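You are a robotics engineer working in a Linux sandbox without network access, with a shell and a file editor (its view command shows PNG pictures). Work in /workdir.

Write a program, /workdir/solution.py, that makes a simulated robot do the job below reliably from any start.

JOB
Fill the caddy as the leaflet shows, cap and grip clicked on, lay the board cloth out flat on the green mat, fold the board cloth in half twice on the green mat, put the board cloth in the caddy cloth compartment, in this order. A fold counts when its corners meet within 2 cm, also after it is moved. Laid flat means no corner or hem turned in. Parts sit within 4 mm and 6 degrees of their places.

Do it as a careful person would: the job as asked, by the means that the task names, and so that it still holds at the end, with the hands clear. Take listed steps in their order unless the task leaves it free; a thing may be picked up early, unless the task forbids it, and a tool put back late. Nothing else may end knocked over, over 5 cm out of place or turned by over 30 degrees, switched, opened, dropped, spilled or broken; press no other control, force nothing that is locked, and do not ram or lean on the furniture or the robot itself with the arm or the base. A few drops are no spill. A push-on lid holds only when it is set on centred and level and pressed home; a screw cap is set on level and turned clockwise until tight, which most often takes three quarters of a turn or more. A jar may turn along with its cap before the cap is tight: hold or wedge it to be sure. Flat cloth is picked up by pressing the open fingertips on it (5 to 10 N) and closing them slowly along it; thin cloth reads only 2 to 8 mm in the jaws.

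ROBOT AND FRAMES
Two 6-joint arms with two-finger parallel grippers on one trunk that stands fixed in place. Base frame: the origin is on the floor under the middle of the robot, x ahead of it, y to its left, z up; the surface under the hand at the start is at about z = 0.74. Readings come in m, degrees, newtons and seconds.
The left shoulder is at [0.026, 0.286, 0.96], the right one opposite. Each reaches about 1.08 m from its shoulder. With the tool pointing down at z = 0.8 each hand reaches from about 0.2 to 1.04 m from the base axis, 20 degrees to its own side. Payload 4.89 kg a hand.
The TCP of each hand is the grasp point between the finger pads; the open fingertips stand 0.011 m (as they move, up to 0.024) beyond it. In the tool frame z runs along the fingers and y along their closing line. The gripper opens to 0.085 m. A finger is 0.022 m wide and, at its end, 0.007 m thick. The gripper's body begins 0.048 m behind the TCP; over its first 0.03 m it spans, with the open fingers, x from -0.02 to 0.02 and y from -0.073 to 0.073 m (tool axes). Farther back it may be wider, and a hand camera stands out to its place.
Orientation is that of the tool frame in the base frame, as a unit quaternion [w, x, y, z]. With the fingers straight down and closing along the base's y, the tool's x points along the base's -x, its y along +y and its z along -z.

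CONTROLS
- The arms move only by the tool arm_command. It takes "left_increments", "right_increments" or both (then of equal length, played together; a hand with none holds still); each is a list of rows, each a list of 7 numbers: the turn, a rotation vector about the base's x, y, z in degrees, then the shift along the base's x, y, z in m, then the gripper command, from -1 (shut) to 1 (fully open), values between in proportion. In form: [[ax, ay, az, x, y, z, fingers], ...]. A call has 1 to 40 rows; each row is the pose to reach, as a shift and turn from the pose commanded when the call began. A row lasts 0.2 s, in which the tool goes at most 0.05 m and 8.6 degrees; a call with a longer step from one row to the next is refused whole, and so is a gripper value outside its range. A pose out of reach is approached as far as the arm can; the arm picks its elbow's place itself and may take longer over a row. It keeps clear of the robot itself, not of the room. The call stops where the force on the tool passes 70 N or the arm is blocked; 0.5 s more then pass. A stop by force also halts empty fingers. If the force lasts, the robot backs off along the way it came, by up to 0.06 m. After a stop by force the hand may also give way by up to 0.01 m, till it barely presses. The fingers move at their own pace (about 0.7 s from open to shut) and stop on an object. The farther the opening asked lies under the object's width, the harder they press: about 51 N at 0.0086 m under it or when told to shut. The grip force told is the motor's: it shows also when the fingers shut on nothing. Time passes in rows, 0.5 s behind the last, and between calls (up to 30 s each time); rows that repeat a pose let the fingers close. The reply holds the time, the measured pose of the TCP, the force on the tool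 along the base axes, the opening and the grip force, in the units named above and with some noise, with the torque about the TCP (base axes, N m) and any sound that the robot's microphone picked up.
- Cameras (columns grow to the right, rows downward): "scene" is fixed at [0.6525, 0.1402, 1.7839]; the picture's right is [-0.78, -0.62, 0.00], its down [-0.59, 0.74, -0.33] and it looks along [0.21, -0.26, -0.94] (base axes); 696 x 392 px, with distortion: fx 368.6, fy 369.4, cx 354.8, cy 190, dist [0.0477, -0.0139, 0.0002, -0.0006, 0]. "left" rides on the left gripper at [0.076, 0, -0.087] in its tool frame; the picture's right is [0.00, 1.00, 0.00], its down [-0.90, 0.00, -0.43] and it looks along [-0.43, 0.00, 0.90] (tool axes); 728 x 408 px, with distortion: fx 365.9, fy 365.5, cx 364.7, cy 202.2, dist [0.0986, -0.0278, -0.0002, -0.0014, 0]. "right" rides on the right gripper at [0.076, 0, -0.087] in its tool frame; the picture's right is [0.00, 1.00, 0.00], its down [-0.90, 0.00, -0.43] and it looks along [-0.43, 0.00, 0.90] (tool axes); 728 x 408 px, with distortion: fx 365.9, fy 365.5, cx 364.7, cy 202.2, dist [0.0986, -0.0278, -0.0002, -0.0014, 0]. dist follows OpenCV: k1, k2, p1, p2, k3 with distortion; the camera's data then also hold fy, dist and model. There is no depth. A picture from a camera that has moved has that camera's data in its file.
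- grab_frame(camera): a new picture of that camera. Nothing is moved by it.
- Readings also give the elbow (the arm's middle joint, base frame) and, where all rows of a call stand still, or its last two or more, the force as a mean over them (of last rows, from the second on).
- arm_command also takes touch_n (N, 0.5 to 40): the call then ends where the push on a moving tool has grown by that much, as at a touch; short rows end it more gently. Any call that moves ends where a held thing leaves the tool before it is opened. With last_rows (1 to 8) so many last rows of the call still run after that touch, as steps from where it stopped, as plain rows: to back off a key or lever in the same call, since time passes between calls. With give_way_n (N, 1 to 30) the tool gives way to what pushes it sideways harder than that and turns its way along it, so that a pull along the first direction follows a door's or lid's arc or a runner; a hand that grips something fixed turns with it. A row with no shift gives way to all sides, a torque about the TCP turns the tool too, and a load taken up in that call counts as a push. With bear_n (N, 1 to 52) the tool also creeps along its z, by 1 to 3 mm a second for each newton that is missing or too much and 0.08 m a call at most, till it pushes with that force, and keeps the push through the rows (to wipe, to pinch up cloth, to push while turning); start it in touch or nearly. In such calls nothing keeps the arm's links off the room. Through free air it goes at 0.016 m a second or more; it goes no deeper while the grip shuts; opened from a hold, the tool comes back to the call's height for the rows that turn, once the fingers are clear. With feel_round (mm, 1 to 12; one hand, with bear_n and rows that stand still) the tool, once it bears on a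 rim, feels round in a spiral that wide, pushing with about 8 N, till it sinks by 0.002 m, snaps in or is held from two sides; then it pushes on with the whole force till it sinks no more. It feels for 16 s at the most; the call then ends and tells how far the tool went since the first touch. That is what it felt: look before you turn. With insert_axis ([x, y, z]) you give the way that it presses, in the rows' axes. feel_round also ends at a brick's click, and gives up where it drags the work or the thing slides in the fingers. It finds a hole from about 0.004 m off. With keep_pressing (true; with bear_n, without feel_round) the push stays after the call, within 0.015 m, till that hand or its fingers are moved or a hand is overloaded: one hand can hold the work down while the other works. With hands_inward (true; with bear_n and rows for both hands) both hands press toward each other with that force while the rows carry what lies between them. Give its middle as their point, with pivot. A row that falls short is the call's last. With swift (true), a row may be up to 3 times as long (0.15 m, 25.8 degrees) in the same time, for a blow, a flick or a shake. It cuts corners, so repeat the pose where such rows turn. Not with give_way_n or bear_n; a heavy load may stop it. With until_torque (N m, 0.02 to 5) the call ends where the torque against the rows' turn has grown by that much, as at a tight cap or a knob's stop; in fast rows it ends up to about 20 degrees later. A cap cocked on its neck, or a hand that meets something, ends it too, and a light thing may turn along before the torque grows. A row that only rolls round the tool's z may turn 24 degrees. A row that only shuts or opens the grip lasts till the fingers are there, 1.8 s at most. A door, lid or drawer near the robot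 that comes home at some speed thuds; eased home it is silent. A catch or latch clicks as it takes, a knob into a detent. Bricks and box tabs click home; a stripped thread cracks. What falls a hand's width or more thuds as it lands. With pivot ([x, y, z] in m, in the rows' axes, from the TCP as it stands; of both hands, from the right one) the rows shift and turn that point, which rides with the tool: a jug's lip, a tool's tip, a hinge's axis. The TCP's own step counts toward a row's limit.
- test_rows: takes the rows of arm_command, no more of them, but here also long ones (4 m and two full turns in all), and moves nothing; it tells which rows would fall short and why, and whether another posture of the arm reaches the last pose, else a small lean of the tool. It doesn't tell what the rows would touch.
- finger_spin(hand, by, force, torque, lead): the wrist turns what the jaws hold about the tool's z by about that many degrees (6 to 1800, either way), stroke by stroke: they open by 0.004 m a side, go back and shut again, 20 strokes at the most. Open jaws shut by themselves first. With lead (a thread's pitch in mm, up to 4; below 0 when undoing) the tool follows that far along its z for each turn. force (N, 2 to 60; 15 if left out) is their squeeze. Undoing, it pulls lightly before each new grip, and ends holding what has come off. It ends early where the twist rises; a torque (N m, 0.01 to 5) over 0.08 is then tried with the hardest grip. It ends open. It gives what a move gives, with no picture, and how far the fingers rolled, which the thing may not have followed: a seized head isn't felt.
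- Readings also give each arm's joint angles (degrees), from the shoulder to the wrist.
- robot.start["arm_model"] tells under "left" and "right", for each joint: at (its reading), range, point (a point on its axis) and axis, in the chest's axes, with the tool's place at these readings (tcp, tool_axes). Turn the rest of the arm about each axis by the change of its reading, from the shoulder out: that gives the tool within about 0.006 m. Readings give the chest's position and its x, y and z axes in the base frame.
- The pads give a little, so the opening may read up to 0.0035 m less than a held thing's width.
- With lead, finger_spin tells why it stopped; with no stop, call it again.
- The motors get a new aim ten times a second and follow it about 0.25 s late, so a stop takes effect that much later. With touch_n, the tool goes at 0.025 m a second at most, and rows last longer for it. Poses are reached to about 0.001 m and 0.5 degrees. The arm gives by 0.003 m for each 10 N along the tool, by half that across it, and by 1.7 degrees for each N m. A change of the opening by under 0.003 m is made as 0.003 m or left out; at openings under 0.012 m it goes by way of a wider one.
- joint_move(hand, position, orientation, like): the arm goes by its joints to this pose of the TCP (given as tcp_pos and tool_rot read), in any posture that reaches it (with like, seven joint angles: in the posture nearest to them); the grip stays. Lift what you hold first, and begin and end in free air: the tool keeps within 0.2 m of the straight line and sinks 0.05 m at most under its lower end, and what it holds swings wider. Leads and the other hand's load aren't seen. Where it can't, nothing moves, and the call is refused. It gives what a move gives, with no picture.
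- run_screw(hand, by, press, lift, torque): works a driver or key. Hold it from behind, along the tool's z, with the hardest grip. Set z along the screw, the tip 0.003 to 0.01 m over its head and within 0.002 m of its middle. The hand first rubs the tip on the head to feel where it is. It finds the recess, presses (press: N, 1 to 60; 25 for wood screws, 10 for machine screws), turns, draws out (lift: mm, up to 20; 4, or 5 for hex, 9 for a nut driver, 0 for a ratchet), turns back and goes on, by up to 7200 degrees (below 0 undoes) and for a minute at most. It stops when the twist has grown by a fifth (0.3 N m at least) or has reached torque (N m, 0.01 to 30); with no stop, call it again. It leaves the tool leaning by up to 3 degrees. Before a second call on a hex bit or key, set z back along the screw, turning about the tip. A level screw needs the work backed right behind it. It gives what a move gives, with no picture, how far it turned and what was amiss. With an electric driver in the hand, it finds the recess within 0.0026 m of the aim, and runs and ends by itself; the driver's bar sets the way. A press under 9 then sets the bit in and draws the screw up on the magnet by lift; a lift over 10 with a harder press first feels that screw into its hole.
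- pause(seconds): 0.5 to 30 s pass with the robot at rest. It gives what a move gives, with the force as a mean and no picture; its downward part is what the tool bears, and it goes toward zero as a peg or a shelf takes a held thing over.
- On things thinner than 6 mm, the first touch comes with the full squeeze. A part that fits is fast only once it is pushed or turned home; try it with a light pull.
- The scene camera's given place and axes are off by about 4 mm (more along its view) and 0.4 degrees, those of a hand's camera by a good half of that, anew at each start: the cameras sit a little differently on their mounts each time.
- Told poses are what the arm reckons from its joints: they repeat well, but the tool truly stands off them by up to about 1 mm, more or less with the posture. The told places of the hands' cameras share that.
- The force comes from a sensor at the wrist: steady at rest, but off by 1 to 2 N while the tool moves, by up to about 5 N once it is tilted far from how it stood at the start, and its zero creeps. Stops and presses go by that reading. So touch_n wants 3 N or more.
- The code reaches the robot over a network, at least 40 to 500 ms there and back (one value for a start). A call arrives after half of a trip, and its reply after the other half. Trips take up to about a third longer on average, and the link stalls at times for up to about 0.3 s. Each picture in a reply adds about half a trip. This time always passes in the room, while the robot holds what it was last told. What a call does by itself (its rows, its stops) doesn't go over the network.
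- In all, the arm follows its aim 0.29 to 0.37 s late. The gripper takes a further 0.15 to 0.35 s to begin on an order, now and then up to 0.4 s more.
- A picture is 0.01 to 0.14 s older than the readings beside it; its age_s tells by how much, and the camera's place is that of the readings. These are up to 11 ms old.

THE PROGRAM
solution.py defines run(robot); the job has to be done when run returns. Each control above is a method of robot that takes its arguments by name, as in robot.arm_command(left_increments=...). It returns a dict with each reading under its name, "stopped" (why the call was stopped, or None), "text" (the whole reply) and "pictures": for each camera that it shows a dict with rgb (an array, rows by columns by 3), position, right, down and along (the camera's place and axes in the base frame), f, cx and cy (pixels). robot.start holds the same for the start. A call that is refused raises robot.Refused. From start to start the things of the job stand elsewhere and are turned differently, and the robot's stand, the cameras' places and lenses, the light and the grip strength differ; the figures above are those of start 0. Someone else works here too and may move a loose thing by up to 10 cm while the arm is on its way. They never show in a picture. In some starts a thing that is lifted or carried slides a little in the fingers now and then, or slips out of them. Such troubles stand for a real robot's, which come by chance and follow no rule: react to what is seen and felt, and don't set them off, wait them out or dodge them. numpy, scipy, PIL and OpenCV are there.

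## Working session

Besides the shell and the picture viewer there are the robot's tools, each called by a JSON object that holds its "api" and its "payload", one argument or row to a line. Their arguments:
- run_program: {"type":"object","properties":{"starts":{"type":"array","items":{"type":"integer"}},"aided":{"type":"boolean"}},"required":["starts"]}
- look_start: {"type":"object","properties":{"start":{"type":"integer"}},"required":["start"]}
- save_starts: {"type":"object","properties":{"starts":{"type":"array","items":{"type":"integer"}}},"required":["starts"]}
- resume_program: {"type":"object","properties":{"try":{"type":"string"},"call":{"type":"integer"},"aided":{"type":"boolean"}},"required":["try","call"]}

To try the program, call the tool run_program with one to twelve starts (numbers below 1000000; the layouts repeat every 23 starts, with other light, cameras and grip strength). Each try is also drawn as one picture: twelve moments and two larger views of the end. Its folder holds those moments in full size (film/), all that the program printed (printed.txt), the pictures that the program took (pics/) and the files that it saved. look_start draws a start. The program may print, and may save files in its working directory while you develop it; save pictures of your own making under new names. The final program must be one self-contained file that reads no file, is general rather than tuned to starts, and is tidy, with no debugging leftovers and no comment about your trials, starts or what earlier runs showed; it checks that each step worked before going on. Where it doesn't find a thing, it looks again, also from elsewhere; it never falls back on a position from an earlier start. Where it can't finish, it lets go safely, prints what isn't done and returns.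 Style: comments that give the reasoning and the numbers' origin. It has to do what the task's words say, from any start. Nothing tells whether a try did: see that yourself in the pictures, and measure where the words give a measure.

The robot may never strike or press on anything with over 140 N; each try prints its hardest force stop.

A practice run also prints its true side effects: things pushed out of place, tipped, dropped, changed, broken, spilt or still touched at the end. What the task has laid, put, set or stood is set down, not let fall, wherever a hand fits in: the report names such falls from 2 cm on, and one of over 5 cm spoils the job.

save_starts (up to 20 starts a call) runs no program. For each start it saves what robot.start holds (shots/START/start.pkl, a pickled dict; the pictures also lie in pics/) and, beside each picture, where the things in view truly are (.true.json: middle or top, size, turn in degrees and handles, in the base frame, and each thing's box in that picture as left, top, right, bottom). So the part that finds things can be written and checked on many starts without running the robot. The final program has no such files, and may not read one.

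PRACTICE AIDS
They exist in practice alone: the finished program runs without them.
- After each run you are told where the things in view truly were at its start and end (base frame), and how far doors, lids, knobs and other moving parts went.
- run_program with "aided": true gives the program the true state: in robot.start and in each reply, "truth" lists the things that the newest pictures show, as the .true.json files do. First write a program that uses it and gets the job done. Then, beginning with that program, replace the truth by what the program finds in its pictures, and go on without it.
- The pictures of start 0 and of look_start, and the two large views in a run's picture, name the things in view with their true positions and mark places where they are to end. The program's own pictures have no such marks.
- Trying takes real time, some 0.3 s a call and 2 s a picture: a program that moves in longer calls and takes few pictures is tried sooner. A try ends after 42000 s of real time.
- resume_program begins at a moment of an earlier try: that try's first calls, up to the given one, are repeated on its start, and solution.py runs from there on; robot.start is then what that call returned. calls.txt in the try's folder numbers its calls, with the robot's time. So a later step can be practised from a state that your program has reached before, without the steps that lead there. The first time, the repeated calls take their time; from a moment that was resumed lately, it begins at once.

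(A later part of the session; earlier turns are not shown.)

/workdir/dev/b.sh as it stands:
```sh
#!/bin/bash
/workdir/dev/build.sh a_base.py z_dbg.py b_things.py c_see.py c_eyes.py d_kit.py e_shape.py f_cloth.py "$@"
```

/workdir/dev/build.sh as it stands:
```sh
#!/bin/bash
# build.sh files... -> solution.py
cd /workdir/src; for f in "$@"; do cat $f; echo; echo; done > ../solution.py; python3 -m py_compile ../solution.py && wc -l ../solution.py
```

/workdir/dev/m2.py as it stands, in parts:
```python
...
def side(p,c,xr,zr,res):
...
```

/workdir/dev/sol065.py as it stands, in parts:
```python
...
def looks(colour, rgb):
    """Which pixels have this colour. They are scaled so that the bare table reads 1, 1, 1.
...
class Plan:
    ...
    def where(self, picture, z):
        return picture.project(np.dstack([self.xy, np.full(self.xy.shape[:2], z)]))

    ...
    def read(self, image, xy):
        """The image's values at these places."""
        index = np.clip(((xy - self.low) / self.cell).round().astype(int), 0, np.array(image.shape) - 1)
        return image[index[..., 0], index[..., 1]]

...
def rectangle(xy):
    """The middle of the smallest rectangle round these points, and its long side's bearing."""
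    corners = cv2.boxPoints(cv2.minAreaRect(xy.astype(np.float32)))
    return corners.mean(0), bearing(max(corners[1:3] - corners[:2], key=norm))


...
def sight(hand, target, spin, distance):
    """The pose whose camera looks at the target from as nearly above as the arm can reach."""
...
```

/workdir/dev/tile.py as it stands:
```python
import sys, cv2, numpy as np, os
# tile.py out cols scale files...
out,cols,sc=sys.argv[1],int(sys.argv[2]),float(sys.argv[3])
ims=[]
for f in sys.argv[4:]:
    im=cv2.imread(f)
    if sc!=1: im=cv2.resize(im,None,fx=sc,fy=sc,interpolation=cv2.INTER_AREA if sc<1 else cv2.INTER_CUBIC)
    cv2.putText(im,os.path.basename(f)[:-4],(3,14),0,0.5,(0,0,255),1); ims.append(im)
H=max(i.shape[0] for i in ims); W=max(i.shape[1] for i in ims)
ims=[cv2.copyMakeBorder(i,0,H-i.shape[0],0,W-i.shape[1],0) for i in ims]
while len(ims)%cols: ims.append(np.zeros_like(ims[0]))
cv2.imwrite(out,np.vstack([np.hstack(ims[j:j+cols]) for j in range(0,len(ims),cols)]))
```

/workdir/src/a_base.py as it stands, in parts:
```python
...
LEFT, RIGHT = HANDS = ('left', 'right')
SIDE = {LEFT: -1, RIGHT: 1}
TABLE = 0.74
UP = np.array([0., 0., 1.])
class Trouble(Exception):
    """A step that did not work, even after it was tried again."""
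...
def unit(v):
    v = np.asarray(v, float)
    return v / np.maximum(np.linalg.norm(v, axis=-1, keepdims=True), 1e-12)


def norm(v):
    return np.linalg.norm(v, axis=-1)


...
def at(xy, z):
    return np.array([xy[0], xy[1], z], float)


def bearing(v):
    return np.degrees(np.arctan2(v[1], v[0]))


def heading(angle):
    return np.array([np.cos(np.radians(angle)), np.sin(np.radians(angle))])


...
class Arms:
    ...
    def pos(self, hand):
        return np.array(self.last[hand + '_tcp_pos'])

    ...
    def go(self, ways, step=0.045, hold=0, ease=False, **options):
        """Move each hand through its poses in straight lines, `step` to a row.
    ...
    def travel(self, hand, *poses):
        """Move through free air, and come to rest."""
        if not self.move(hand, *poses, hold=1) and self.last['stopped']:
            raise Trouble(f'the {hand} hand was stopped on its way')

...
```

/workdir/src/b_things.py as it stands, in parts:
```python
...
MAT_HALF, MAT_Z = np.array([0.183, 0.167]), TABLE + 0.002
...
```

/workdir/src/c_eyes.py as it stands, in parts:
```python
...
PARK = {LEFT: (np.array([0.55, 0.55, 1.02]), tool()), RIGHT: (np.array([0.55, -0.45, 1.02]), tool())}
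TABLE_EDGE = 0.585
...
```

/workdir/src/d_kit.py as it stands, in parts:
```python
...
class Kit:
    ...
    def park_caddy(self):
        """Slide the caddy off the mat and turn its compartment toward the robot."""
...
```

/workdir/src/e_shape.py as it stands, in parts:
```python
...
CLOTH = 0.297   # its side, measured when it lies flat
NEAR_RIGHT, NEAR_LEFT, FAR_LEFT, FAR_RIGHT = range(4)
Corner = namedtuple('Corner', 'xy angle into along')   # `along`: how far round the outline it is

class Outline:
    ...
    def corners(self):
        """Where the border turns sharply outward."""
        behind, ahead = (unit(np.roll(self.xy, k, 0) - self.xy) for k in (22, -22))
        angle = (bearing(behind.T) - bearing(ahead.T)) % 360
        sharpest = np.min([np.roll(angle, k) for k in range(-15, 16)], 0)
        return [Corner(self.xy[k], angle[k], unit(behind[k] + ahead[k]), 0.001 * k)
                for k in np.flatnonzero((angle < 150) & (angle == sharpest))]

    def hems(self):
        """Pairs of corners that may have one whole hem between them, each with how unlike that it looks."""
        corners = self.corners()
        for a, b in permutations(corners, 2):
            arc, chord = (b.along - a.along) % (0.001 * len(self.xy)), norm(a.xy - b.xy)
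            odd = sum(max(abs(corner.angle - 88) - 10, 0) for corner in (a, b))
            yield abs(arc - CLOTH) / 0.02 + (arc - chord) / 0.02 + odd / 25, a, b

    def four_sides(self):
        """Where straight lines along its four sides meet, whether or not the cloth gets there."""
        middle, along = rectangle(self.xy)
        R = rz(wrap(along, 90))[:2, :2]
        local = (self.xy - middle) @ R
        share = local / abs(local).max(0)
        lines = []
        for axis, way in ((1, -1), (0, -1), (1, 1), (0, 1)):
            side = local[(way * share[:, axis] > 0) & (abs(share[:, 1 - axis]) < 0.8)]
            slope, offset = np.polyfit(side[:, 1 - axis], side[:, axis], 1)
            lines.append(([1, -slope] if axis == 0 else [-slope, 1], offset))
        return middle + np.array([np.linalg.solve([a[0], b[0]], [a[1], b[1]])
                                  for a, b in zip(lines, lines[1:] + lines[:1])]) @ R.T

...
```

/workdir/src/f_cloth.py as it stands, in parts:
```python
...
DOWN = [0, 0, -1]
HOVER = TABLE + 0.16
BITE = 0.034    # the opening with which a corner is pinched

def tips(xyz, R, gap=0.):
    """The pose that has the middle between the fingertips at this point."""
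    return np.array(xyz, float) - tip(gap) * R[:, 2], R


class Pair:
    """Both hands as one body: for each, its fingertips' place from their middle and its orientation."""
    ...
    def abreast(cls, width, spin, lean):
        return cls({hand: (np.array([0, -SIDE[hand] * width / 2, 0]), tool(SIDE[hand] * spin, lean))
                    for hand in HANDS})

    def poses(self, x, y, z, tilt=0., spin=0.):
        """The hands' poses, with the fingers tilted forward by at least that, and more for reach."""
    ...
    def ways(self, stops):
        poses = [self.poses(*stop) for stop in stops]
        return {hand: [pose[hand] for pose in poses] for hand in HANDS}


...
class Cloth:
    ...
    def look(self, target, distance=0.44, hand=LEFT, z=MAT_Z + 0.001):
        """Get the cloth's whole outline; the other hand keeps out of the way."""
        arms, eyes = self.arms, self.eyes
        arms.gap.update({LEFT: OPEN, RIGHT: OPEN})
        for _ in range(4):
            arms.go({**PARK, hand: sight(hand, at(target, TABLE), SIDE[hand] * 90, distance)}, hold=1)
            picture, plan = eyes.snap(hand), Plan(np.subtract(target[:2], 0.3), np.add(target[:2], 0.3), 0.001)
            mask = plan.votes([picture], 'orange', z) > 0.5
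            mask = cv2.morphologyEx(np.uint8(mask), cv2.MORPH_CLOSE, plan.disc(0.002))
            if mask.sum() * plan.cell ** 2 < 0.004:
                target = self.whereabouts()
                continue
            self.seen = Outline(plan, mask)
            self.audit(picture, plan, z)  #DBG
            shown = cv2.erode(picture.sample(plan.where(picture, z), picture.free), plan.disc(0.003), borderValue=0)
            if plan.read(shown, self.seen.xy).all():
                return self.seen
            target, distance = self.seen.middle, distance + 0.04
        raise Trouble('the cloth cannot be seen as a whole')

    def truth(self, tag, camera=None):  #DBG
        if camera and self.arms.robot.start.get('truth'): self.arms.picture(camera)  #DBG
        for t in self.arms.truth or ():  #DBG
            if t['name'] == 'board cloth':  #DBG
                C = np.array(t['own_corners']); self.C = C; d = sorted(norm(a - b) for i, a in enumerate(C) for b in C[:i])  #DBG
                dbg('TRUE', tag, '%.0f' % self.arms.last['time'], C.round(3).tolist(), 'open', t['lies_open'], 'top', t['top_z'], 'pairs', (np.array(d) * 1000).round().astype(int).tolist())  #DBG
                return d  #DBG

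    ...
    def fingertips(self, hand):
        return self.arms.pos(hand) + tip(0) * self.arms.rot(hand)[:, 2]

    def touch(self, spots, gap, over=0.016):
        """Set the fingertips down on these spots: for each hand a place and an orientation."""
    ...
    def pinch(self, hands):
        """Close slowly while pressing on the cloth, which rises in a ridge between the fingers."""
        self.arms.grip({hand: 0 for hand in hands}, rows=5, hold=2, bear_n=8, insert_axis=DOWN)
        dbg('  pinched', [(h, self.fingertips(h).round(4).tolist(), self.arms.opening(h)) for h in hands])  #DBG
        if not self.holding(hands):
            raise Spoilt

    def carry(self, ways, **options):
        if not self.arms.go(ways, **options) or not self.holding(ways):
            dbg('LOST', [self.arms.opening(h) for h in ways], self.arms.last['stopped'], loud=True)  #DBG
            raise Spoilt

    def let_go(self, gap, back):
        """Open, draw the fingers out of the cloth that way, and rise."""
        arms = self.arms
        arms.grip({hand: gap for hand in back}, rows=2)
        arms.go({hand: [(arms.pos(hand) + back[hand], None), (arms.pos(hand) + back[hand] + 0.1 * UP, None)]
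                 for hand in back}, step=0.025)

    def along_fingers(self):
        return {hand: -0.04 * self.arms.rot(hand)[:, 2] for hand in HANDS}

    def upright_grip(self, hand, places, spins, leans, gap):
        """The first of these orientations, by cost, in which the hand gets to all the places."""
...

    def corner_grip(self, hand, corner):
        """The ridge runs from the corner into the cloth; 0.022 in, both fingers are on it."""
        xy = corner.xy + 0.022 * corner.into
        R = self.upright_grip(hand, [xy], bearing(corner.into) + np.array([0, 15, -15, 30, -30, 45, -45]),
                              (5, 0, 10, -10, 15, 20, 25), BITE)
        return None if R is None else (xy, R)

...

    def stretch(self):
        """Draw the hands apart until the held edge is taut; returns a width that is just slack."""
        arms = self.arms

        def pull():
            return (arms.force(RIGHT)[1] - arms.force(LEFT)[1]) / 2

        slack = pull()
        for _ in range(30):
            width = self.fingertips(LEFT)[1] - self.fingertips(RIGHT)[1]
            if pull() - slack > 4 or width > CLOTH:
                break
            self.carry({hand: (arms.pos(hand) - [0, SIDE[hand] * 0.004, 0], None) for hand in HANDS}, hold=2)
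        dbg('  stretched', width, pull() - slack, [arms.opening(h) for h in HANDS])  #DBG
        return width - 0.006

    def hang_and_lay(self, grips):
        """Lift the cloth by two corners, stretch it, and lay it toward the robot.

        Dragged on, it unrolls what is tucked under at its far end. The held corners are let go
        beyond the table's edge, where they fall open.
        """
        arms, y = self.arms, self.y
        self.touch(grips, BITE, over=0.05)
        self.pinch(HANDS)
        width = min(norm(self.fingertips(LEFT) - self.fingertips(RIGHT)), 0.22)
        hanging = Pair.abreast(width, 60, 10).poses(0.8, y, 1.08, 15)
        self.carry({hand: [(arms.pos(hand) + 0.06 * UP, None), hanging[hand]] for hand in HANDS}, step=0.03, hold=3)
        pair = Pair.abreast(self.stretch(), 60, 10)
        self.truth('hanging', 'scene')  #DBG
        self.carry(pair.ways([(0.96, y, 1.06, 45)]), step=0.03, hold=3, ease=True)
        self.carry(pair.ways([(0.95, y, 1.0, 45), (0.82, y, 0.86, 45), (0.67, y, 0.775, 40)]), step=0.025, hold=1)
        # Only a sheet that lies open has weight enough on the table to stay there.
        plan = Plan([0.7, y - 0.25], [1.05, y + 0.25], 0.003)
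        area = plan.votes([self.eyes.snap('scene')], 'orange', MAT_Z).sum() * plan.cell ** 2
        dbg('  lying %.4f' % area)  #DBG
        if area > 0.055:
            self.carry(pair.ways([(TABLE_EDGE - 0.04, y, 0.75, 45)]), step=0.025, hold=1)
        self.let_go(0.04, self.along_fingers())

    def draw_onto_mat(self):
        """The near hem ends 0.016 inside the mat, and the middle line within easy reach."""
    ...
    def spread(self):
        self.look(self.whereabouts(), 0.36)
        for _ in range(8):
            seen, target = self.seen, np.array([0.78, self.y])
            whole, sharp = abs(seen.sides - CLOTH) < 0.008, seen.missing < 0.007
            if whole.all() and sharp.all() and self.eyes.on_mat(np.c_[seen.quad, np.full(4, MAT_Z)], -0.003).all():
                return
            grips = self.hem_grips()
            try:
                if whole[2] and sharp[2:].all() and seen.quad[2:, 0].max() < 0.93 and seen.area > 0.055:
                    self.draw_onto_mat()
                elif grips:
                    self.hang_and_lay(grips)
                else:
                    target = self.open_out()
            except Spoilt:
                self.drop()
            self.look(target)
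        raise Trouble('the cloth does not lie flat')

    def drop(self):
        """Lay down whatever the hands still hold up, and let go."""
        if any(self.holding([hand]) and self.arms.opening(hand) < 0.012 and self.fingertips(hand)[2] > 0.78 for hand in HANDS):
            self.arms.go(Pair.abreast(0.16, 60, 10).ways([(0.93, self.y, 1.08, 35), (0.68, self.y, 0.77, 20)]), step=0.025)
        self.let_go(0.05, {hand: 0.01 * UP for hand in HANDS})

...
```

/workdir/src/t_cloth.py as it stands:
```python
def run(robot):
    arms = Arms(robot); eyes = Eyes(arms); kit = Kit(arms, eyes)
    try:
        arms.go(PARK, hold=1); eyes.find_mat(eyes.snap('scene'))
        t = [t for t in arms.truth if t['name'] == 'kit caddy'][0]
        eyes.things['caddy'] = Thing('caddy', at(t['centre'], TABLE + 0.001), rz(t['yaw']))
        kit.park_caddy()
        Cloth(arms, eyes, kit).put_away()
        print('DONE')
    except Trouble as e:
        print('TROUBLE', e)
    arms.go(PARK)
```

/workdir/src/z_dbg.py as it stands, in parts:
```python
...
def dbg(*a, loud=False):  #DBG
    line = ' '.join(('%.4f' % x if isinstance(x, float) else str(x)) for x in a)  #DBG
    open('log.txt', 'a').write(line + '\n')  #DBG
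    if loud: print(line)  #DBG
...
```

{"api": "run_program", "payload": {
  "starts": [0,2,4,7,9,10],
  "aided": true
}}

```text
start 0: the program ran to its end; ended at 212 s after 72 calls; force stops 0; side effects: none; picture: runs/069_start0/film.png
truly, at the start (base frame, m): kit caddy middle [0.789, -0.145, 0.76], turned -145.0 degrees; kit pen middle [0.945, -0.478, 0.812], turned -90.0 degrees; kit pen middle [0.945, -0.386, 0.812], turned -90.0 degrees; kit pen middle [0.945, -0.524, 0.812], turned -90.0 degrees; kit pen middle [0.945, -0.432, 0.812], turned -90.0 degrees; cleaner bottle middle [0.655, -0.416, 0.798], turned 12.0 degrees; eraser pad middle [1.045, -0.431, 0.751], turned 72.0 degrees; spray cap middle [0.698, -0.48, 0.755], turned 83.0 degrees; eraser grip middle [0.811, -0.456, 0.751], turned -10.0 degrees; board cloth middle [0.79, 0.314, 0.761], its own corners [[0.676, 0.291, 0.743], [0.779, 0.32, 0.741], [0.885, 0.412, 0.741], [0.739, 0.26, 0.794]], 20% lying open; green mat top [0.835, 0.058, 0.742], turned -90.0 degrees; caddy cloth compartment top [0.759, -0.103, 0.746], turned -145.0 degrees
truly, at the end (base frame, m): kit caddy middle [0.752, -0.3, 0.758], turned -90.0 degrees; kit pen middle [0.945, -0.478, 0.812], turned -90.0 degrees; kit pen middle [0.945, -0.386, 0.812], turned -90.0 degrees; kit pen middle [0.945, -0.524, 0.812], turned -90.0 degrees; kit pen middle [0.945, -0.432, 0.812], turned -90.0 degrees; cleaner bottle middle [0.812, -0.432, 0.76], turned -86.0 degrees; eraser pad middle [1.045, -0.431, 0.751], turned 72.0 degrees; spray cap middle [0.698, -0.48, 0.755], turned 83.0 degrees; eraser grip middle [0.868, -0.525, 0.751], turned 17.0 degrees; board cloth middle [0.759, 0.03, 0.756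], its own corners [[0.661, 0.026, 0.743], [0.657, 0.158, 0.743], [0.71, 0.05, 0.75], [0.842, 0.002, 0.743]], 37% lying open; green mat top [0.835, 0.058, 0.742], turned -90.0 degrees; caddy cloth compartment top [0.7, -0.3, 0.744], turned -90.0 degrees
TROUBLE the cloth does not lie flat

start 2: the program ran to its end; ended at 240 s after 88 calls; force stops 0; side effects: none; picture: runs/069_start2/film.png
truly, at the start (base frame, m): kit caddy middle [0.76, -0.118, 0.759], turned -177.0 degrees; kit pen middle [0.945, -0.428, 0.812], turned -90.0 degrees; kit pen middle [0.945, -0.336, 0.812], turned -90.0 degrees; kit pen middle [0.945, -0.474, 0.812], turned -90.0 degrees; kit pen middle [0.945, -0.382, 0.812], turned -90.0 degrees; cleaner bottle middle [0.968, -0.253, 0.798], turned -42.0 degrees; eraser pad middle [0.825, -0.399, 0.751], turned -119.0 degrees; spray cap middle [1.024, -0.455, 0.755], turned 141.0 degrees; eraser grip middle [0.737, -0.581, 0.751], turned 166.0 degrees; board cloth middle [0.87, 0.356, 0.76], its own corners [[0.759, 0.319, 0.741], [0.872, 0.333, 0.741], [0.947, 0.454, 0.741], [0.874, 0.292, 0.742]], 23% lying open; green mat top [0.835, 0.108, 0.742], turned -90.0 degrees; caddy cloth compartment top [0.758, -0.066, 0.746], turned -177.0 degrees
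truly, at the end (base frame, m): kit caddy middle [0.755, -0.289, 0.758], turned -90.0 degrees; kit pen middle [0.945, -0.428, 0.812], turned -90.0 degrees; kit pen middle [0.945, -0.336, 0.812], turned -90.0 degrees; kit pen middle [0.945, -0.474, 0.812], turned -90.0 degrees; kit pen middle [0.945, -0.382, 0.812], turned -90.0 degrees; cleaner bottle middle [0.968, -0.253, 0.798], turned -42.0 degrees; eraser pad middle [0.826, -0.459, 0.751], turned -132.0 degrees; spray cap middle [1.024, -0.455, 0.755], turned 141.0 degrees; eraser grip middle [0.737, -0.581, 0.751], turned 166.0 degrees; board cloth middle [0.868, 0.353, 0.758], its own corners [[0.75, 0.323, 0.741], [0.867, 0.328, 0.741], [0.958, 0.447, 0.741], [0.875, 0.277, 0.741]], 25% lying open; green mat top [0.835, 0.108, 0.742], turned -90.0 degrees; caddy cloth compartment top [0.703, -0.289, 0.744], turned -90.0 degrees
TROUBLE the cloth does not lie flat

start 4: the program ran to its end; ended at 95 s after 50 calls; force stops 0; side effects: none; picture: runs/069_start4/film.png
truly, at the start (base frame, m): kit caddy middle [0.798, -0.118, 0.759], turned -111.0 degrees; kit pen middle [0.945, -0.428, 0.812], turned -90.0 degrees; kit pen middle [0.945, -0.336, 0.812], turned -90.0 degrees; kit pen middle [0.945, -0.474, 0.812], turned -90.0 degrees; kit pen middle [0.945, -0.382, 0.812], turned -90.0 degrees; cleaner bottle middle [0.866, -0.329, 0.798], turned -16.0 degrees; eraser pad middle [0.85, -0.508, 0.751], turned -65.0 degrees; spray cap middle [1.013, -0.329, 0.755], turned 27.0 degrees; eraser grip middle [0.757, -0.37, 0.751], turned -161.0 degrees; board cloth middle [0.825, 0.334, 0.761], its own corners [[0.769, 0.238, 0.744], [0.814, 0.323, 0.741], [0.835, 0.477, 0.741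], [0.817, 0.282, 0.787]], 20% lying open; green mat top [0.835, 0.108, 0.742], turned -90.0 degrees; caddy cloth compartment top [0.75, -0.1, 0.746], turned -111.0 degrees
truly, at the end (base frame, m): kit caddy middle [0.741, -0.299, 0.758], turned -96.0 degrees; kit pen middle [0.945, -0.428, 0.812], turned -90.0 degrees; kit pen middle [0.945, -0.336, 0.812], turned -90.0 degrees; kit pen middle [0.945, -0.474, 0.812], turned -90.0 degrees; kit pen middle [0.945, -0.382, 0.812], turned -90.0 degrees; cleaner bottle middle [0.907, -0.406, 0.798], turned 156.0 degrees; eraser pad middle [0.85, -0.508, 0.751], turned -65.0 degrees; spray cap middle [1.013, -0.329, 0.755], turned 27.0 degrees; eraser grip middle [0.744, -0.43, 0.751], turned 173.0 degrees; board cloth middle [0.825, 0.334, 0.761], its own corners [[0.769, 0.238, 0.744], [0.814, 0.323, 0.741], [0.835, 0.477, 0.741], [0.817, 0.282, 0.787]], 20% lying open; green mat top [0.835, 0.108, 0.742], turned -90.0 degrees; caddy cloth compartment top [0.69, -0.293, 0.744], turned -96.0 degrees
TROUBLE the caddy is not off the mat

start 7: the program ran to its end; ended at 315 s after 106 calls; force stops 0; side effects: none; picture: runs/069_start7/film.png
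truly, at the start (base frame, m): kit caddy middle [0.852, -0.168, 0.758], turned 89.0 degrees; kit pen middle [0.945, -0.428, 0.812], turned -90.0 degrees; kit pen middle [0.945, -0.336, 0.812], turned -90.0 degrees; kit pen middle [0.945, -0.474, 0.812], turned -90.0 degrees; kit pen middle [0.945, -0.382, 0.812], turned -90.0 degrees; cleaner bottle middle [0.76, -0.556, 0.798], turned 147.0 degrees; eraser pad middle [0.667, -0.383, 0.751], turned -44.0 degrees; spray cap middle [0.872, -0.501, 0.755], turned 79.0 degrees; eraser grip middle [0.817, -0.414, 0.751], turned -89.0 degrees; board cloth middle [0.788, 0.344, 0.759], its own corners [[0.676, 0.307, 0.741], [0.779, 0.323, 0.741], [0.885, 0.449, 0.741], [0.791, 0.267, 0.744]], 26% lying open; green mat top [0.835, 0.108, 0.742], turned -90.0 degrees; caddy cloth compartment top [0.904, -0.169, 0.744], turned 89.0 degrees
truly, at the end (base frame, m): kit caddy middle [0.757, -0.289, 0.758], turned -90.0 degrees; kit pen middle [0.945, -0.428, 0.812], turned -90.0 degrees; kit pen middle [0.945, -0.336, 0.812], turned -90.0 degrees; kit pen middle [0.945, -0.474, 0.812], turned -90.0 degrees; kit pen middle [0.945, -0.382, 0.812], turned -90.0 degrees; cleaner bottle middle [0.76, -0.556, 0.798], turned 147.0 degrees; eraser pad middle [0.581, -0.413, 0.751], turned -60.0 degrees; spray cap middle [0.872, -0.501, 0.755], turned 79.0 degrees; eraser grip middle [0.763, -0.49, 0.751], turned -28.0 degrees; board cloth middle [0.801, 0.087, 0.756], its own corners [[0.717, 0.232, 0.743], [0.901, 0.117, 0.744], [0.856, 0.014, 0.75], [0.668, 0.018, 0.743]], 40% lying open; green mat top [0.835, 0.108, 0.742], turned -90.0 degrees; caddy cloth compartment top [0.705, -0.289, 0.744], turned -90.0 degrees
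LOST [0.0025, 0.0008] None
TROUBLE the cloth does not lie flat

start 9: the program ran to its end; ended at 334 s after 101 calls; force stops 0; side effects: none; picture: runs/069_start9/film.png
truly, at the start (base frame, m): kit caddy middle [0.881, -0.304, 0.758], turned -89.0 degrees; kit pen middle [0.945, -0.528, 0.812], turned -90.0 degrees; kit pen middle [0.945, -0.436, 0.812], turned -90.0 degrees; kit pen middle [0.945, -0.574, 0.812], turned -90.0 degrees; kit pen middle [0.945, -0.482, 0.812], turned -90.0 degrees; cleaner bottle middle [0.956, -0.623, 0.798], turned 35.0 degrees; eraser pad middle [0.653, -0.49, 0.751], turned -156.0 degrees; spray cap middle [1.027, -0.49, 0.755], turned 69.0 degrees; eraser grip middle [0.789, -0.506, 0.751], turned -138.0 degrees; board cloth middle [0.882, 0.263, 0.758], its own corners [[0.772, 0.229, 0.742], [0.879, 0.228, 0.741], [0.927, 0.386, 0.745], [0.921, 0.161, 0.743]], 30% lying open; green mat top [0.835, 0.008, 0.742], turned -90.0 degrees; caddy cloth compartment top [0.829, -0.305, 0.744], turned -89.0 degrees
truly, at the end (base frame, m): kit caddy middle [0.754, -0.3, 0.758], turned -90.0 degrees; kit pen middle [0.945, -0.528, 0.812], turned -90.0 degrees; kit pen middle [0.945, -0.436, 0.812], turned -90.0 degrees; kit pen middle [0.945, -0.574, 0.812], turned -90.0 degrees; kit pen middle [0.945, -0.482, 0.812], turned -90.0 degrees; cleaner bottle middle [0.956, -0.623, 0.798], turned 35.0 degrees; eraser pad middle [0.653, -0.49, 0.751], turned -156.0 degrees; spray cap middle [1.027, -0.49, 0.755], turned 69.0 degrees; eraser grip middle [0.789, -0.506, 0.751], turned -138.0 degrees; board cloth middle [0.704, 0.038, 0.745], its own corners [[0.905, 0.045, 0.748], [0.778, 0.172, 0.743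], [0.523, 0.089, 0.698], [0.677, -0.139, 0.749]], 69% lying open; green mat top [0.835, 0.008, 0.742], turned -90.0 degrees; caddy cloth compartment top [0.702, -0.3, 0.744], turned -90.0 degrees
LOST [0.002, 0.0004] None
TROUBLE the cloth does not lie flat

start 10: the program ran to its end; ended at 283 s after 98 calls; force stops 0; side effects: none; picture: runs/069_start10/film.png
truly, at the start (base frame, m): kit caddy middle [0.822, -0.1, 0.76], turned -106.0 degrees; kit pen middle [0.945, -0.428, 0.812], turned -90.0 degrees; kit pen middle [0.945, -0.336, 0.812], turned -90.0 degrees; kit pen middle [0.945, -0.474, 0.812], turned -90.0 degrees; kit pen middle [0.945, -0.382, 0.812], turned -90.0 degrees; cleaner bottle middle [1.066, -0.397, 0.798], turned -2.0 degrees; eraser pad middle [0.779, -0.343, 0.751], turned 131.0 degrees; spray cap middle [0.922, -0.547, 0.755], turned 94.0 degrees; eraser grip middle [0.724, -0.5, 0.751], turned -1.0 degrees; board cloth middle [0.864, 0.332, 0.757], its own corners [[0.749, 0.325, 0.741], [0.843, 0.33, 0.741], [0.994, 0.404, 0.741], [0.862, 0.266, 0.743]], 27% lying open; green mat top [0.835, 0.108, 0.742], turned -90.0 degrees; caddy cloth compartment top [0.772, -0.085, 0.746], turned -106.0 degrees
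truly, at the end (base frame, m): kit caddy middle [0.755, -0.287, 0.758], turned -90.0 degrees; kit pen middle [0.945, -0.428, 0.812], turned -90.0 degrees; kit pen middle [0.945, -0.336, 0.812], turned -90.0 degrees; kit pen middle [0.945, -0.474, 0.812], turned -90.0 degrees; kit pen middle [0.945, -0.382, 0.812], turned -90.0 degrees; cleaner bottle middle [1.066, -0.397, 0.798], turned -2.0 degrees; eraser pad middle [0.783, -0.416, 0.751], turned 180.0 degrees; spray cap middle [0.922, -0.547, 0.755], turned 94.0 degrees; eraser grip middle [0.724, -0.5, 0.751], turned -1.0 degrees; board cloth middle [0.798, 0.181, 0.757], its own corners [[0.711, 0.229, 0.743], [0.754, 0.134, 0.743], [0.95, 0.16, 0.743], [0.856, 0.21, 0.753]], 29% lying open; green mat top [0.835, 0.108, 0.742], turned -90.0 degrees; caddy cloth compartment top [0.703, -0.287, 0.744], turned -90.0 degrees
LOST [0.0019, 0.0] stopped in row 4 (right hand): the held thing left the tool; the commanded pose is now the measured one
LOST [0.0019, 0.0] stopped in row 5 (right hand): the held thing left the tool; the commanded pose is now the measured one
TROUBLE the cloth does not lie flat
```

```bash
cd /workdir; python3 dev/tile.py dev/a.png 9 0.36 runs/069_start7/t0*.png runs/069_start9/t0*.png runs/069_start10/t0*.png runs/069_start0/t0*.png; grep -v "  pic\|TRUE look\|  seen" runs/069_start9/log.txt | tail -32 | cut -c1-200;  grep -v "  pic\|TRUE look\|  seen" runs/069_start2/log.txt | tail -5 | cut -c1-200
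```

```text
wall 0.0040 [-0.28  0.1   0.79] [0.0005 0.0001 0.    ]
slid [ 1.4 -0.9  0.1] [ 0.06 -0.32  0.06]
  check caddy match 1.00 views 9.00 [-5.2 -1.1 -0. ] 0.3
    audit caddy err [-4.7 -1.1  0.7] tilt 0 yaw 0.4 BAD
mat [0.8331 0.0088 0.742 ] 0.1210 0.9636 [ 0.0029  0.0016  0.0042 -0.1424 -0.1141 -0.3829]
open out [0.9216 0.1763] [ 0.8969 -0.0624]
hem 0.4 [([1.055, 0.182], 94), ([0.898, -0.063], 101)] [False, True]
hem 0.5 [([0.723, 0.167], 92), ([0.898, -0.063], 101)] [True, True]
  pinched [('left', [0.7456, 0.1624, 0.743], 0.002), ('right', [0.8962, -0.0403, 0.7477], 0.0012)]
LOST [0.002, 0.0004] None
open out [0.8765 0.1015] [0.6958 0.2595]
hem 1.1 [([0.904, 0.127], 93), ([0.698, -0.057], 91)] [True, True]
  pinched [('left', [0.8828, 0.1221, 0.7422], 0.002), ('right', [0.7119, -0.0386, 0.7439], 0.0)]
hem 1.0 [([0.907, 0.122], 88), ([0.692, -0.053], 84)] [True, True]
  pinched [('left', [0.8862, 0.1171, 0.7419], 0.002), ('right', [0.7046, -0.0352, 0.7432], 0.0016)]
  stretched 0.2484 4.4500 [0.002, 0.0016]
TRUE hanging 212 [[0.792, -0.107, 0.811], [0.806, 0.145, 0.856], [0.786, 0.153, 1.079], [0.787, -0.134, 1.079]] open 0.1300 top 1.0900 pairs [224, 256, 269, 287, 358, 373]
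  lying 0.0595
hem 1.0 [([0.757, 0.179], 112), ([0.805, -0.104], 96)] [True, True]
  pinched [('left', [0.7455, 0.1607, 0.7428], 0.0), ('right', [0.7878, -0.0901, 0.7439], 0.002)]
hem 1.1 [([0.767, 0.175], 100), ([0.808, -0.102], 74)] [True, True]
  pinched [('left', [0.7523, 0.1594, 0.7428], 0.0), ('right', [0.7912, -0.0878, 0.743], 0.0024)]
open out [ 0.7999 -0.0959] [0.92   0.0471]
   ! 326.8000 right hand out of reach, approached as far as the arm can: row 3 (row 3: the arm would meet the other arm; short by 0.022 m and 0.0 degrees)
   ! 328.7000 left hand out of reach, approached as far as the arm can: row 1 (row 1: the arm would meet the other arm; short by 0.006 m and 1.0 degrees)
   ! 328.7000 right hand out of reach, approached as far as the arm can: row 1 (row 1: the arm would meet the other arm; short by 0.044 m and 2.0 degrees)
open out [0.8832 0.2894] [0.8597 0.0506]
open out [0.8827 0.2894] [0.8592 0.0506]
open out [0.8827 0.2895] [0.8594 0.0507]
open out [0.8821 0.2901] [0.8591 0.0512]
open out [0.8824 0.2898] [0.8589 0.0509]
```

View /workdir/dev/a.png

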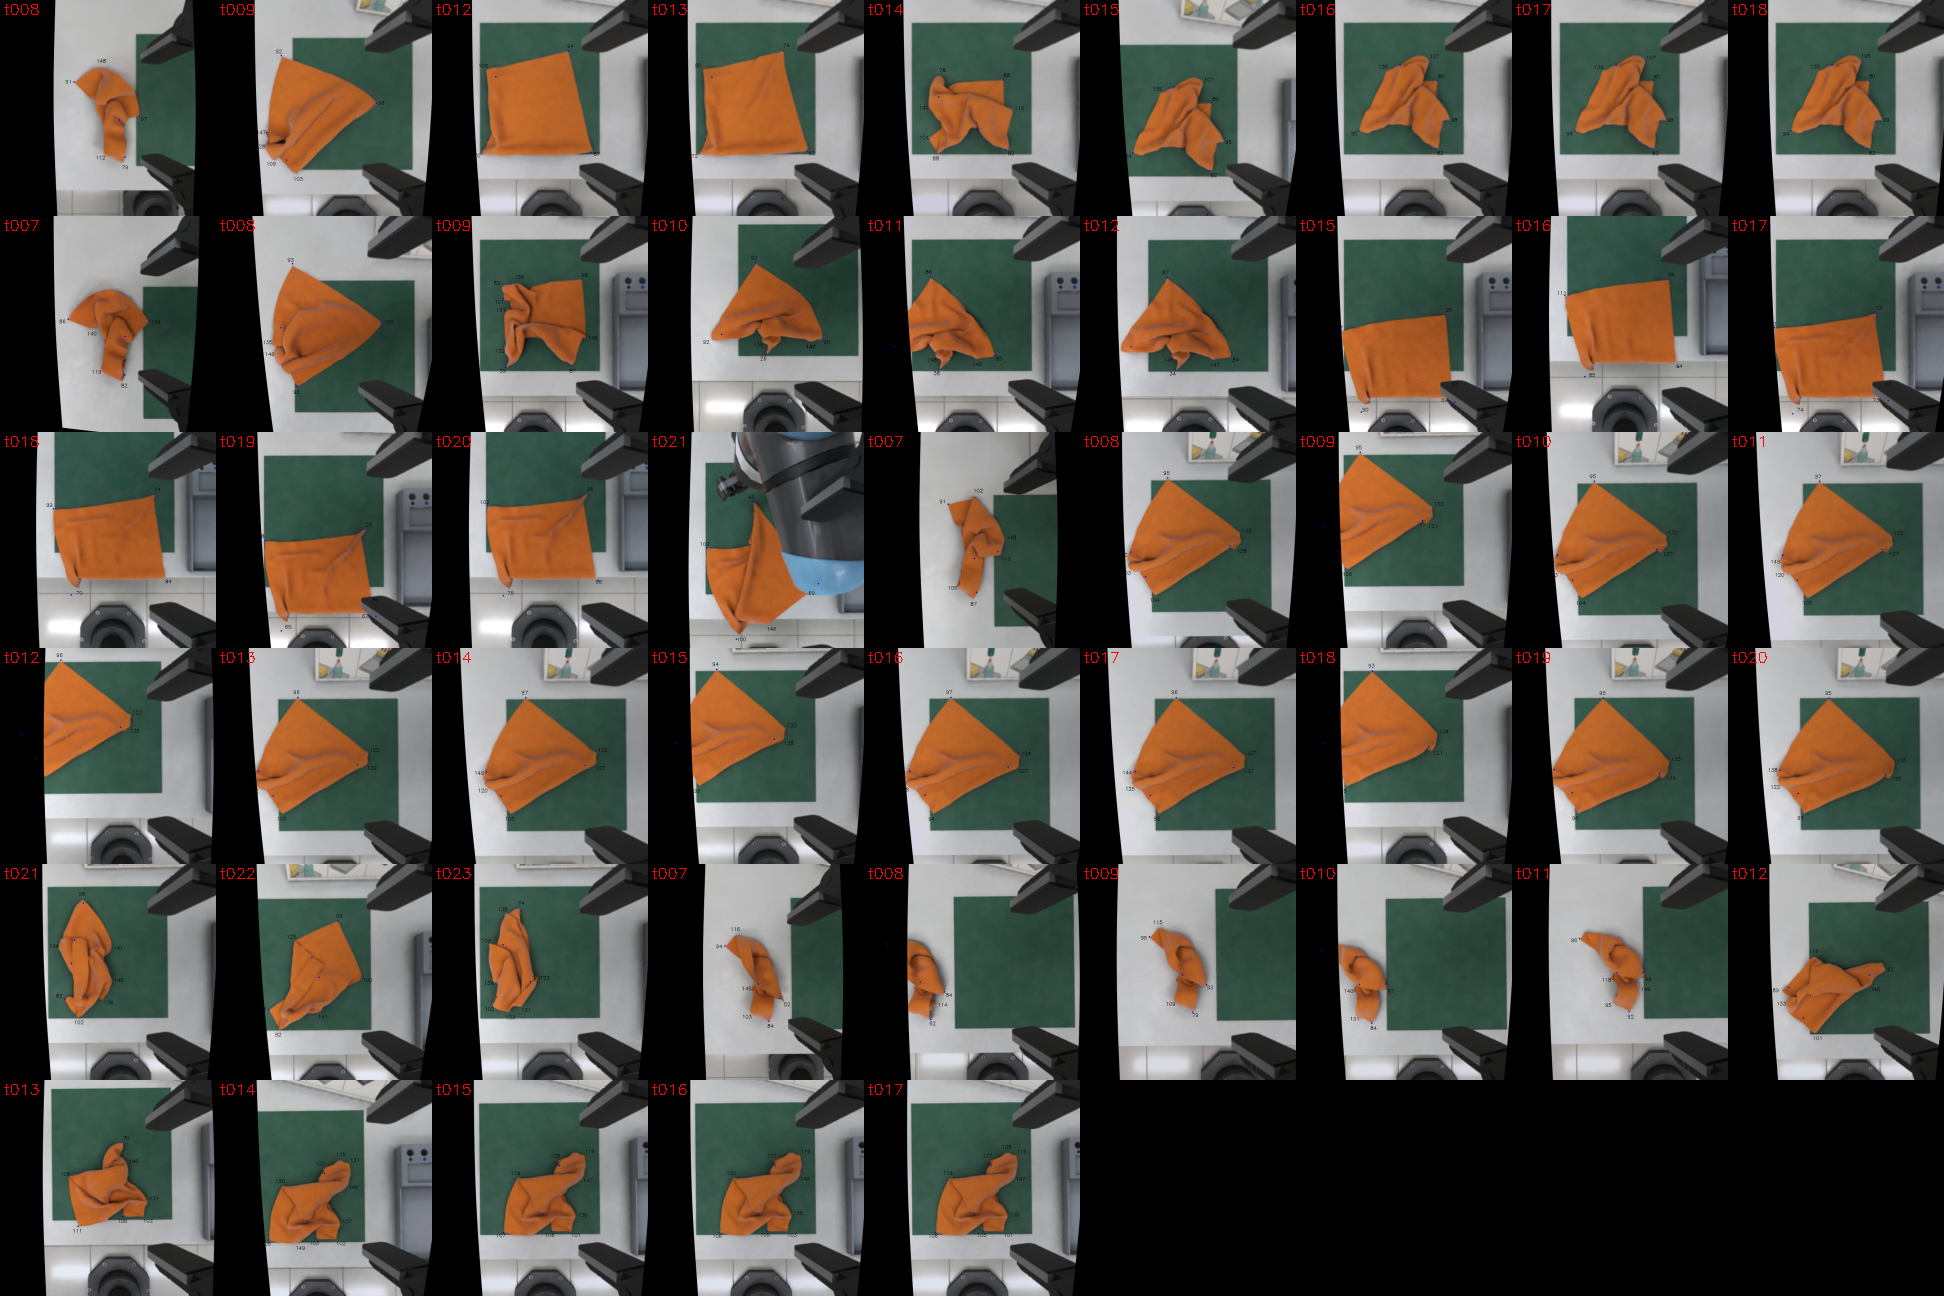

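```bash
cd /workdir && python3 - <<'E'
s=open('src/e_shape.py').read()
a=s.index("    def hems(self):"); b=s.index("    def four_sides(self):")
s=s[:a]+'''    def depth(self, xy):
        """How far inside the border a point lies."""
        return cv2.pointPolygonTest(np.float32(1000 * self.xy), tuple(1000. * xy), True) / 1000

    def hems(self):
        """Stretches of the border that may be one whole hem, each with how unlike that it looks."""
        for a, b in permutations(self.corners(), 2):
            stretch = np.roll(self.xy, -a.index, 0)[:(b.index - a.index) % len(self.xy)]
            arc, chord = 0.001 * len(stretch), norm(a.xy - b.xy)
            odd = sum(max(abs(corner.angle - 88) - 10, 0) for corner in (a, b))
            yield abs(arc - CLOTH) / 0.03 + (arc - chord) / 0.02 + odd / 50, stretch

'''+s[b:]
s=s.replace("Corner = namedtuple('Corner', 'xy angle into along')   # `along`: how far round the outline it is","Corner = namedtuple('Corner', 'xy angle into index')")
s=s.replace("unit(behind[k] + ahead[k]), 0.001 * k)","unit(behind[k] + ahead[k]), k)")
open('src/e_shape.py','w').write(s)

s=open('src/f_cloth.py').read()
s=s.replace("BITE = 0.034    # the opening with which a corner is pinched","BITE = 0.04     # the opening with which the cloth is pinched")
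s=s.replace('''            arms.go({**PARK, hand: sight(hand, at(target, TABLE), SIDE[hand] * 90, distance)}, hold=1)
''','''            poses = {**PARK, hand: sight(hand, at(target, TABLE), SIDE[hand] * 90, distance)}
            if not arms.go(poses, hold=1):      # one arm was in the other's way
                for each in sorted(HANDS, key=lambda each: each == hand):
                    arms.travel(each, poses[each])
''')
a=s.index("    def corner_grip(self, hand, corner):"); b=s.index("    def stretch(self):")
s=s[:a]+'''    def hem_grip(self, hand, stretch, inward):
        """A grip near the start of this stretch of border that raises a ridge along it."""
        for k in range(18, 70, 4):
            along = unit(stretch[k + 40] - stretch[k - 8])
            across = inward * np.array([-along[1], along[0]])
            xy = stretch[k] + (0.008 + BITE / 2) * across
            # Both fingers have to be on the cloth with their whole width.
            if all(self.seen.depth(xy + side * (BITE / 2 + 0.002) * across - 0.011 * along) > 0.004 for side in (-1, 1)):
                R = self.upright_grip(hand, [xy], bearing(along) + np.array([0, 12, -12, 24, -24]),
                                      (12, 6, 18, 0, 24, -6, -12, -18), BITE)
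                return None if R is None else (xy, R)

    def hem_grips(self):
        """Grips on both ends of a hem, if one is to be seen that the hands reach."""
        if self.seen.area < 0.033:
            return None     # a heap's border is all folds
        # What hung free in the last lay is now on the far side.
        hems = [hem for hem in self.seen.hems() if hem[0] < 3.5 and hem[1][:, 0].min() > TABLE_EDGE + 0.04]
        for odd, stretch in sorted(hems, key=lambda hem: hem[0] - 6 * hem[1][:, 0].mean()):
            ends = sorted([(stretch, 1), (stretch[::-1], -1)], key=lambda end: -end[0][0, 1])
            grips = {hand: self.hem_grip(hand, *end) for hand, end in zip(HANDS, ends)}
            dbg('hem %.1f' % odd, [e[0][0].round(3).tolist() for e in ends], [g is not None for g in grips.values()])  #DBG
            if None not in grips.values() and norm(grips[LEFT][0] - grips[RIGHT][0]) > 0.15:
                return grips

    def drag(self, moves):
        """Press on the cloth with the shut fingertips, and draw it along: for each hand from where to where."""
        arms, spots = self.arms, {}
        for hand, (start, end) in moves.items():
            R = self.upright_grip(hand, [start, end], [SIDE[hand] * 30], range(0, 41, 3), 0)
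            if R is None:
                raise Spoilt
            spots[hand] = start + 0.011 * unit(R[:2, 2].round(6)), R    # leaning, they press with their rear edge
        self.touch(spots, 0)
        arms.go({hand: (arms.pos(hand) + at(end - start, 0), None) for hand, (start, end) in moves.items()},
                step=0.008, hold=2, bear_n=6, insert_axis=DOWN)
        arms.go({hand: (arms.pos(hand) + [-0.02, 0, 0.12], None) for hand in moves})

    def open_out(self):
        """Draw a corner at one side away from the heap's long axis: its pleats open like a fan."""
        seen = self.seen
        middle, along = rectangle(seen.xy)
        home = np.array([0.78, self.y - 0.03])

        def worth(option):
            corner, way = option
            return ((corner.xy - middle) @ way - 0.3 * abs((corner.xy - middle) @ heading(along))
                    - 0.0012 * max(corner.angle - 105, 0) + 0.3 * (home - middle) @ way)

        options = [(corner, heading(along + side)) for corner in seen.corners() for side in (90, -90)]
        for corner, way in sorted(options, key=worth, reverse=True):
            # Leaning back a little, the fingers press with their inner edge, where the corner is wide enough.
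            start = corner.xy + 0.02 * corner.into
            hand = LEFT if start[1] > self.y - 0.05 else RIGHT
            R = self.upright_grip(hand, [start], [bearing(corner.into)], (-4, -10, -16, -22), BITE)
            if R is not None and start[0] > TABLE_EDGE + 0.03:
                break
        else:
            raise Trouble('the cloth is out of reach')
        end = np.clip(start + 0.25 * unit(way + 9 * (home - start)), home - [0.1, 0.1], home + [0.12, 0.3])
        dbg('open out', hand, start, end)  #DBG
        self.touch({hand: (start, R)}, BITE, over=0.06)
        self.pinch([hand])
        turned = self.upright_grip(hand, [end], bearing(start - end) + np.array([0, 30, -30, 60, -60, 90, -90]), (0, 10, -10, 20), 0)
        self.carry({hand: [tips(at(start, TABLE + 0.04), R), tips(at(end, TABLE + 0.03), turned),
                           tips(at(end, MAT_Z + 0.006), turned)]}, step=0.025)
        self.let_go(0.05, {hand: 0.02 * UP})
        return (seen.middle + end) / 2

'''+s[b:]
a=s.index("    def hang_and_lay(self, grips):"); b=s.index("        # Only a sheet that lies open")
s=s[:a]+'''    def hang_and_lay(self, grips):
        """Lift the cloth by a hem, stretch it, and lay it toward the robot.

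        Dragged on, it unrolls what is tucked under at its far end. The held hem is let go beyond
        the table's edge, where it falls open.
        """
        arms, y = self.arms, self.y
        self.touch(grips, BITE, over=0.035)
        self.pinch(HANDS)
        width = norm(self.fingertips(LEFT) - self.fingertips(RIGHT))
        hanging = Pair.abreast(width - 0.015, 90, 15).poses(0.8, y, 1.07, 15)
        self.carry({hand: [(arms.pos(hand) + 0.06 * UP, None), hanging[hand]] for hand in HANDS}, step=0.03, hold=3)
        pair = Pair.abreast(self.stretch(), 90, 15)
        self.truth('hanging', 'scene')  #DBG
        self.carry(pair.ways([(0.98, y, 1.05, 45)]), step=0.03, hold=3, ease=True)
        self.carry(pair.ways([(0.93, y, 0.98, 45), (0.82, y, 0.86, 45), (0.67, y, 0.775, 40)]), step=0.025, hold=1)
'''+s[b:]
s=s.replace("        self.let_go(0.04, self.along_fingers())\n\n    def draw_onto_mat","        self.let_go(0.03, self.along_fingers())\n\n    def draw_onto_mat")
s=s.replace("        for _ in range(8):\n            seen, target","        for _ in range(10):\n            seen, target")
s=s.replace("""            except Spoilt:
                self.drop()
            self.look(target)""","""            except Spoilt:
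                self.drop()
            self.look(target, 0.48)""")
s=s.replace("target = self.open_out()","target = seen.middle\n                    target = self.open_out()")
s=s.replace("Pair.abreast(0.16, 60, 10).ways([(0.93","Pair.abreast(0.2, 90, 15).ways([(0.93")
open('src/f_cloth.py','w').write(s)
s=open('src/t_cloth.py').read()
s=s.replace("        kit.park_caddy()\n","        try: kit.park_caddy()\n        except Trouble: pass\n")
open('src/t_cloth.py','w').write(s)
E
dev/b.sh t_cloth.py
```

```text
1929 ../solution.py
```

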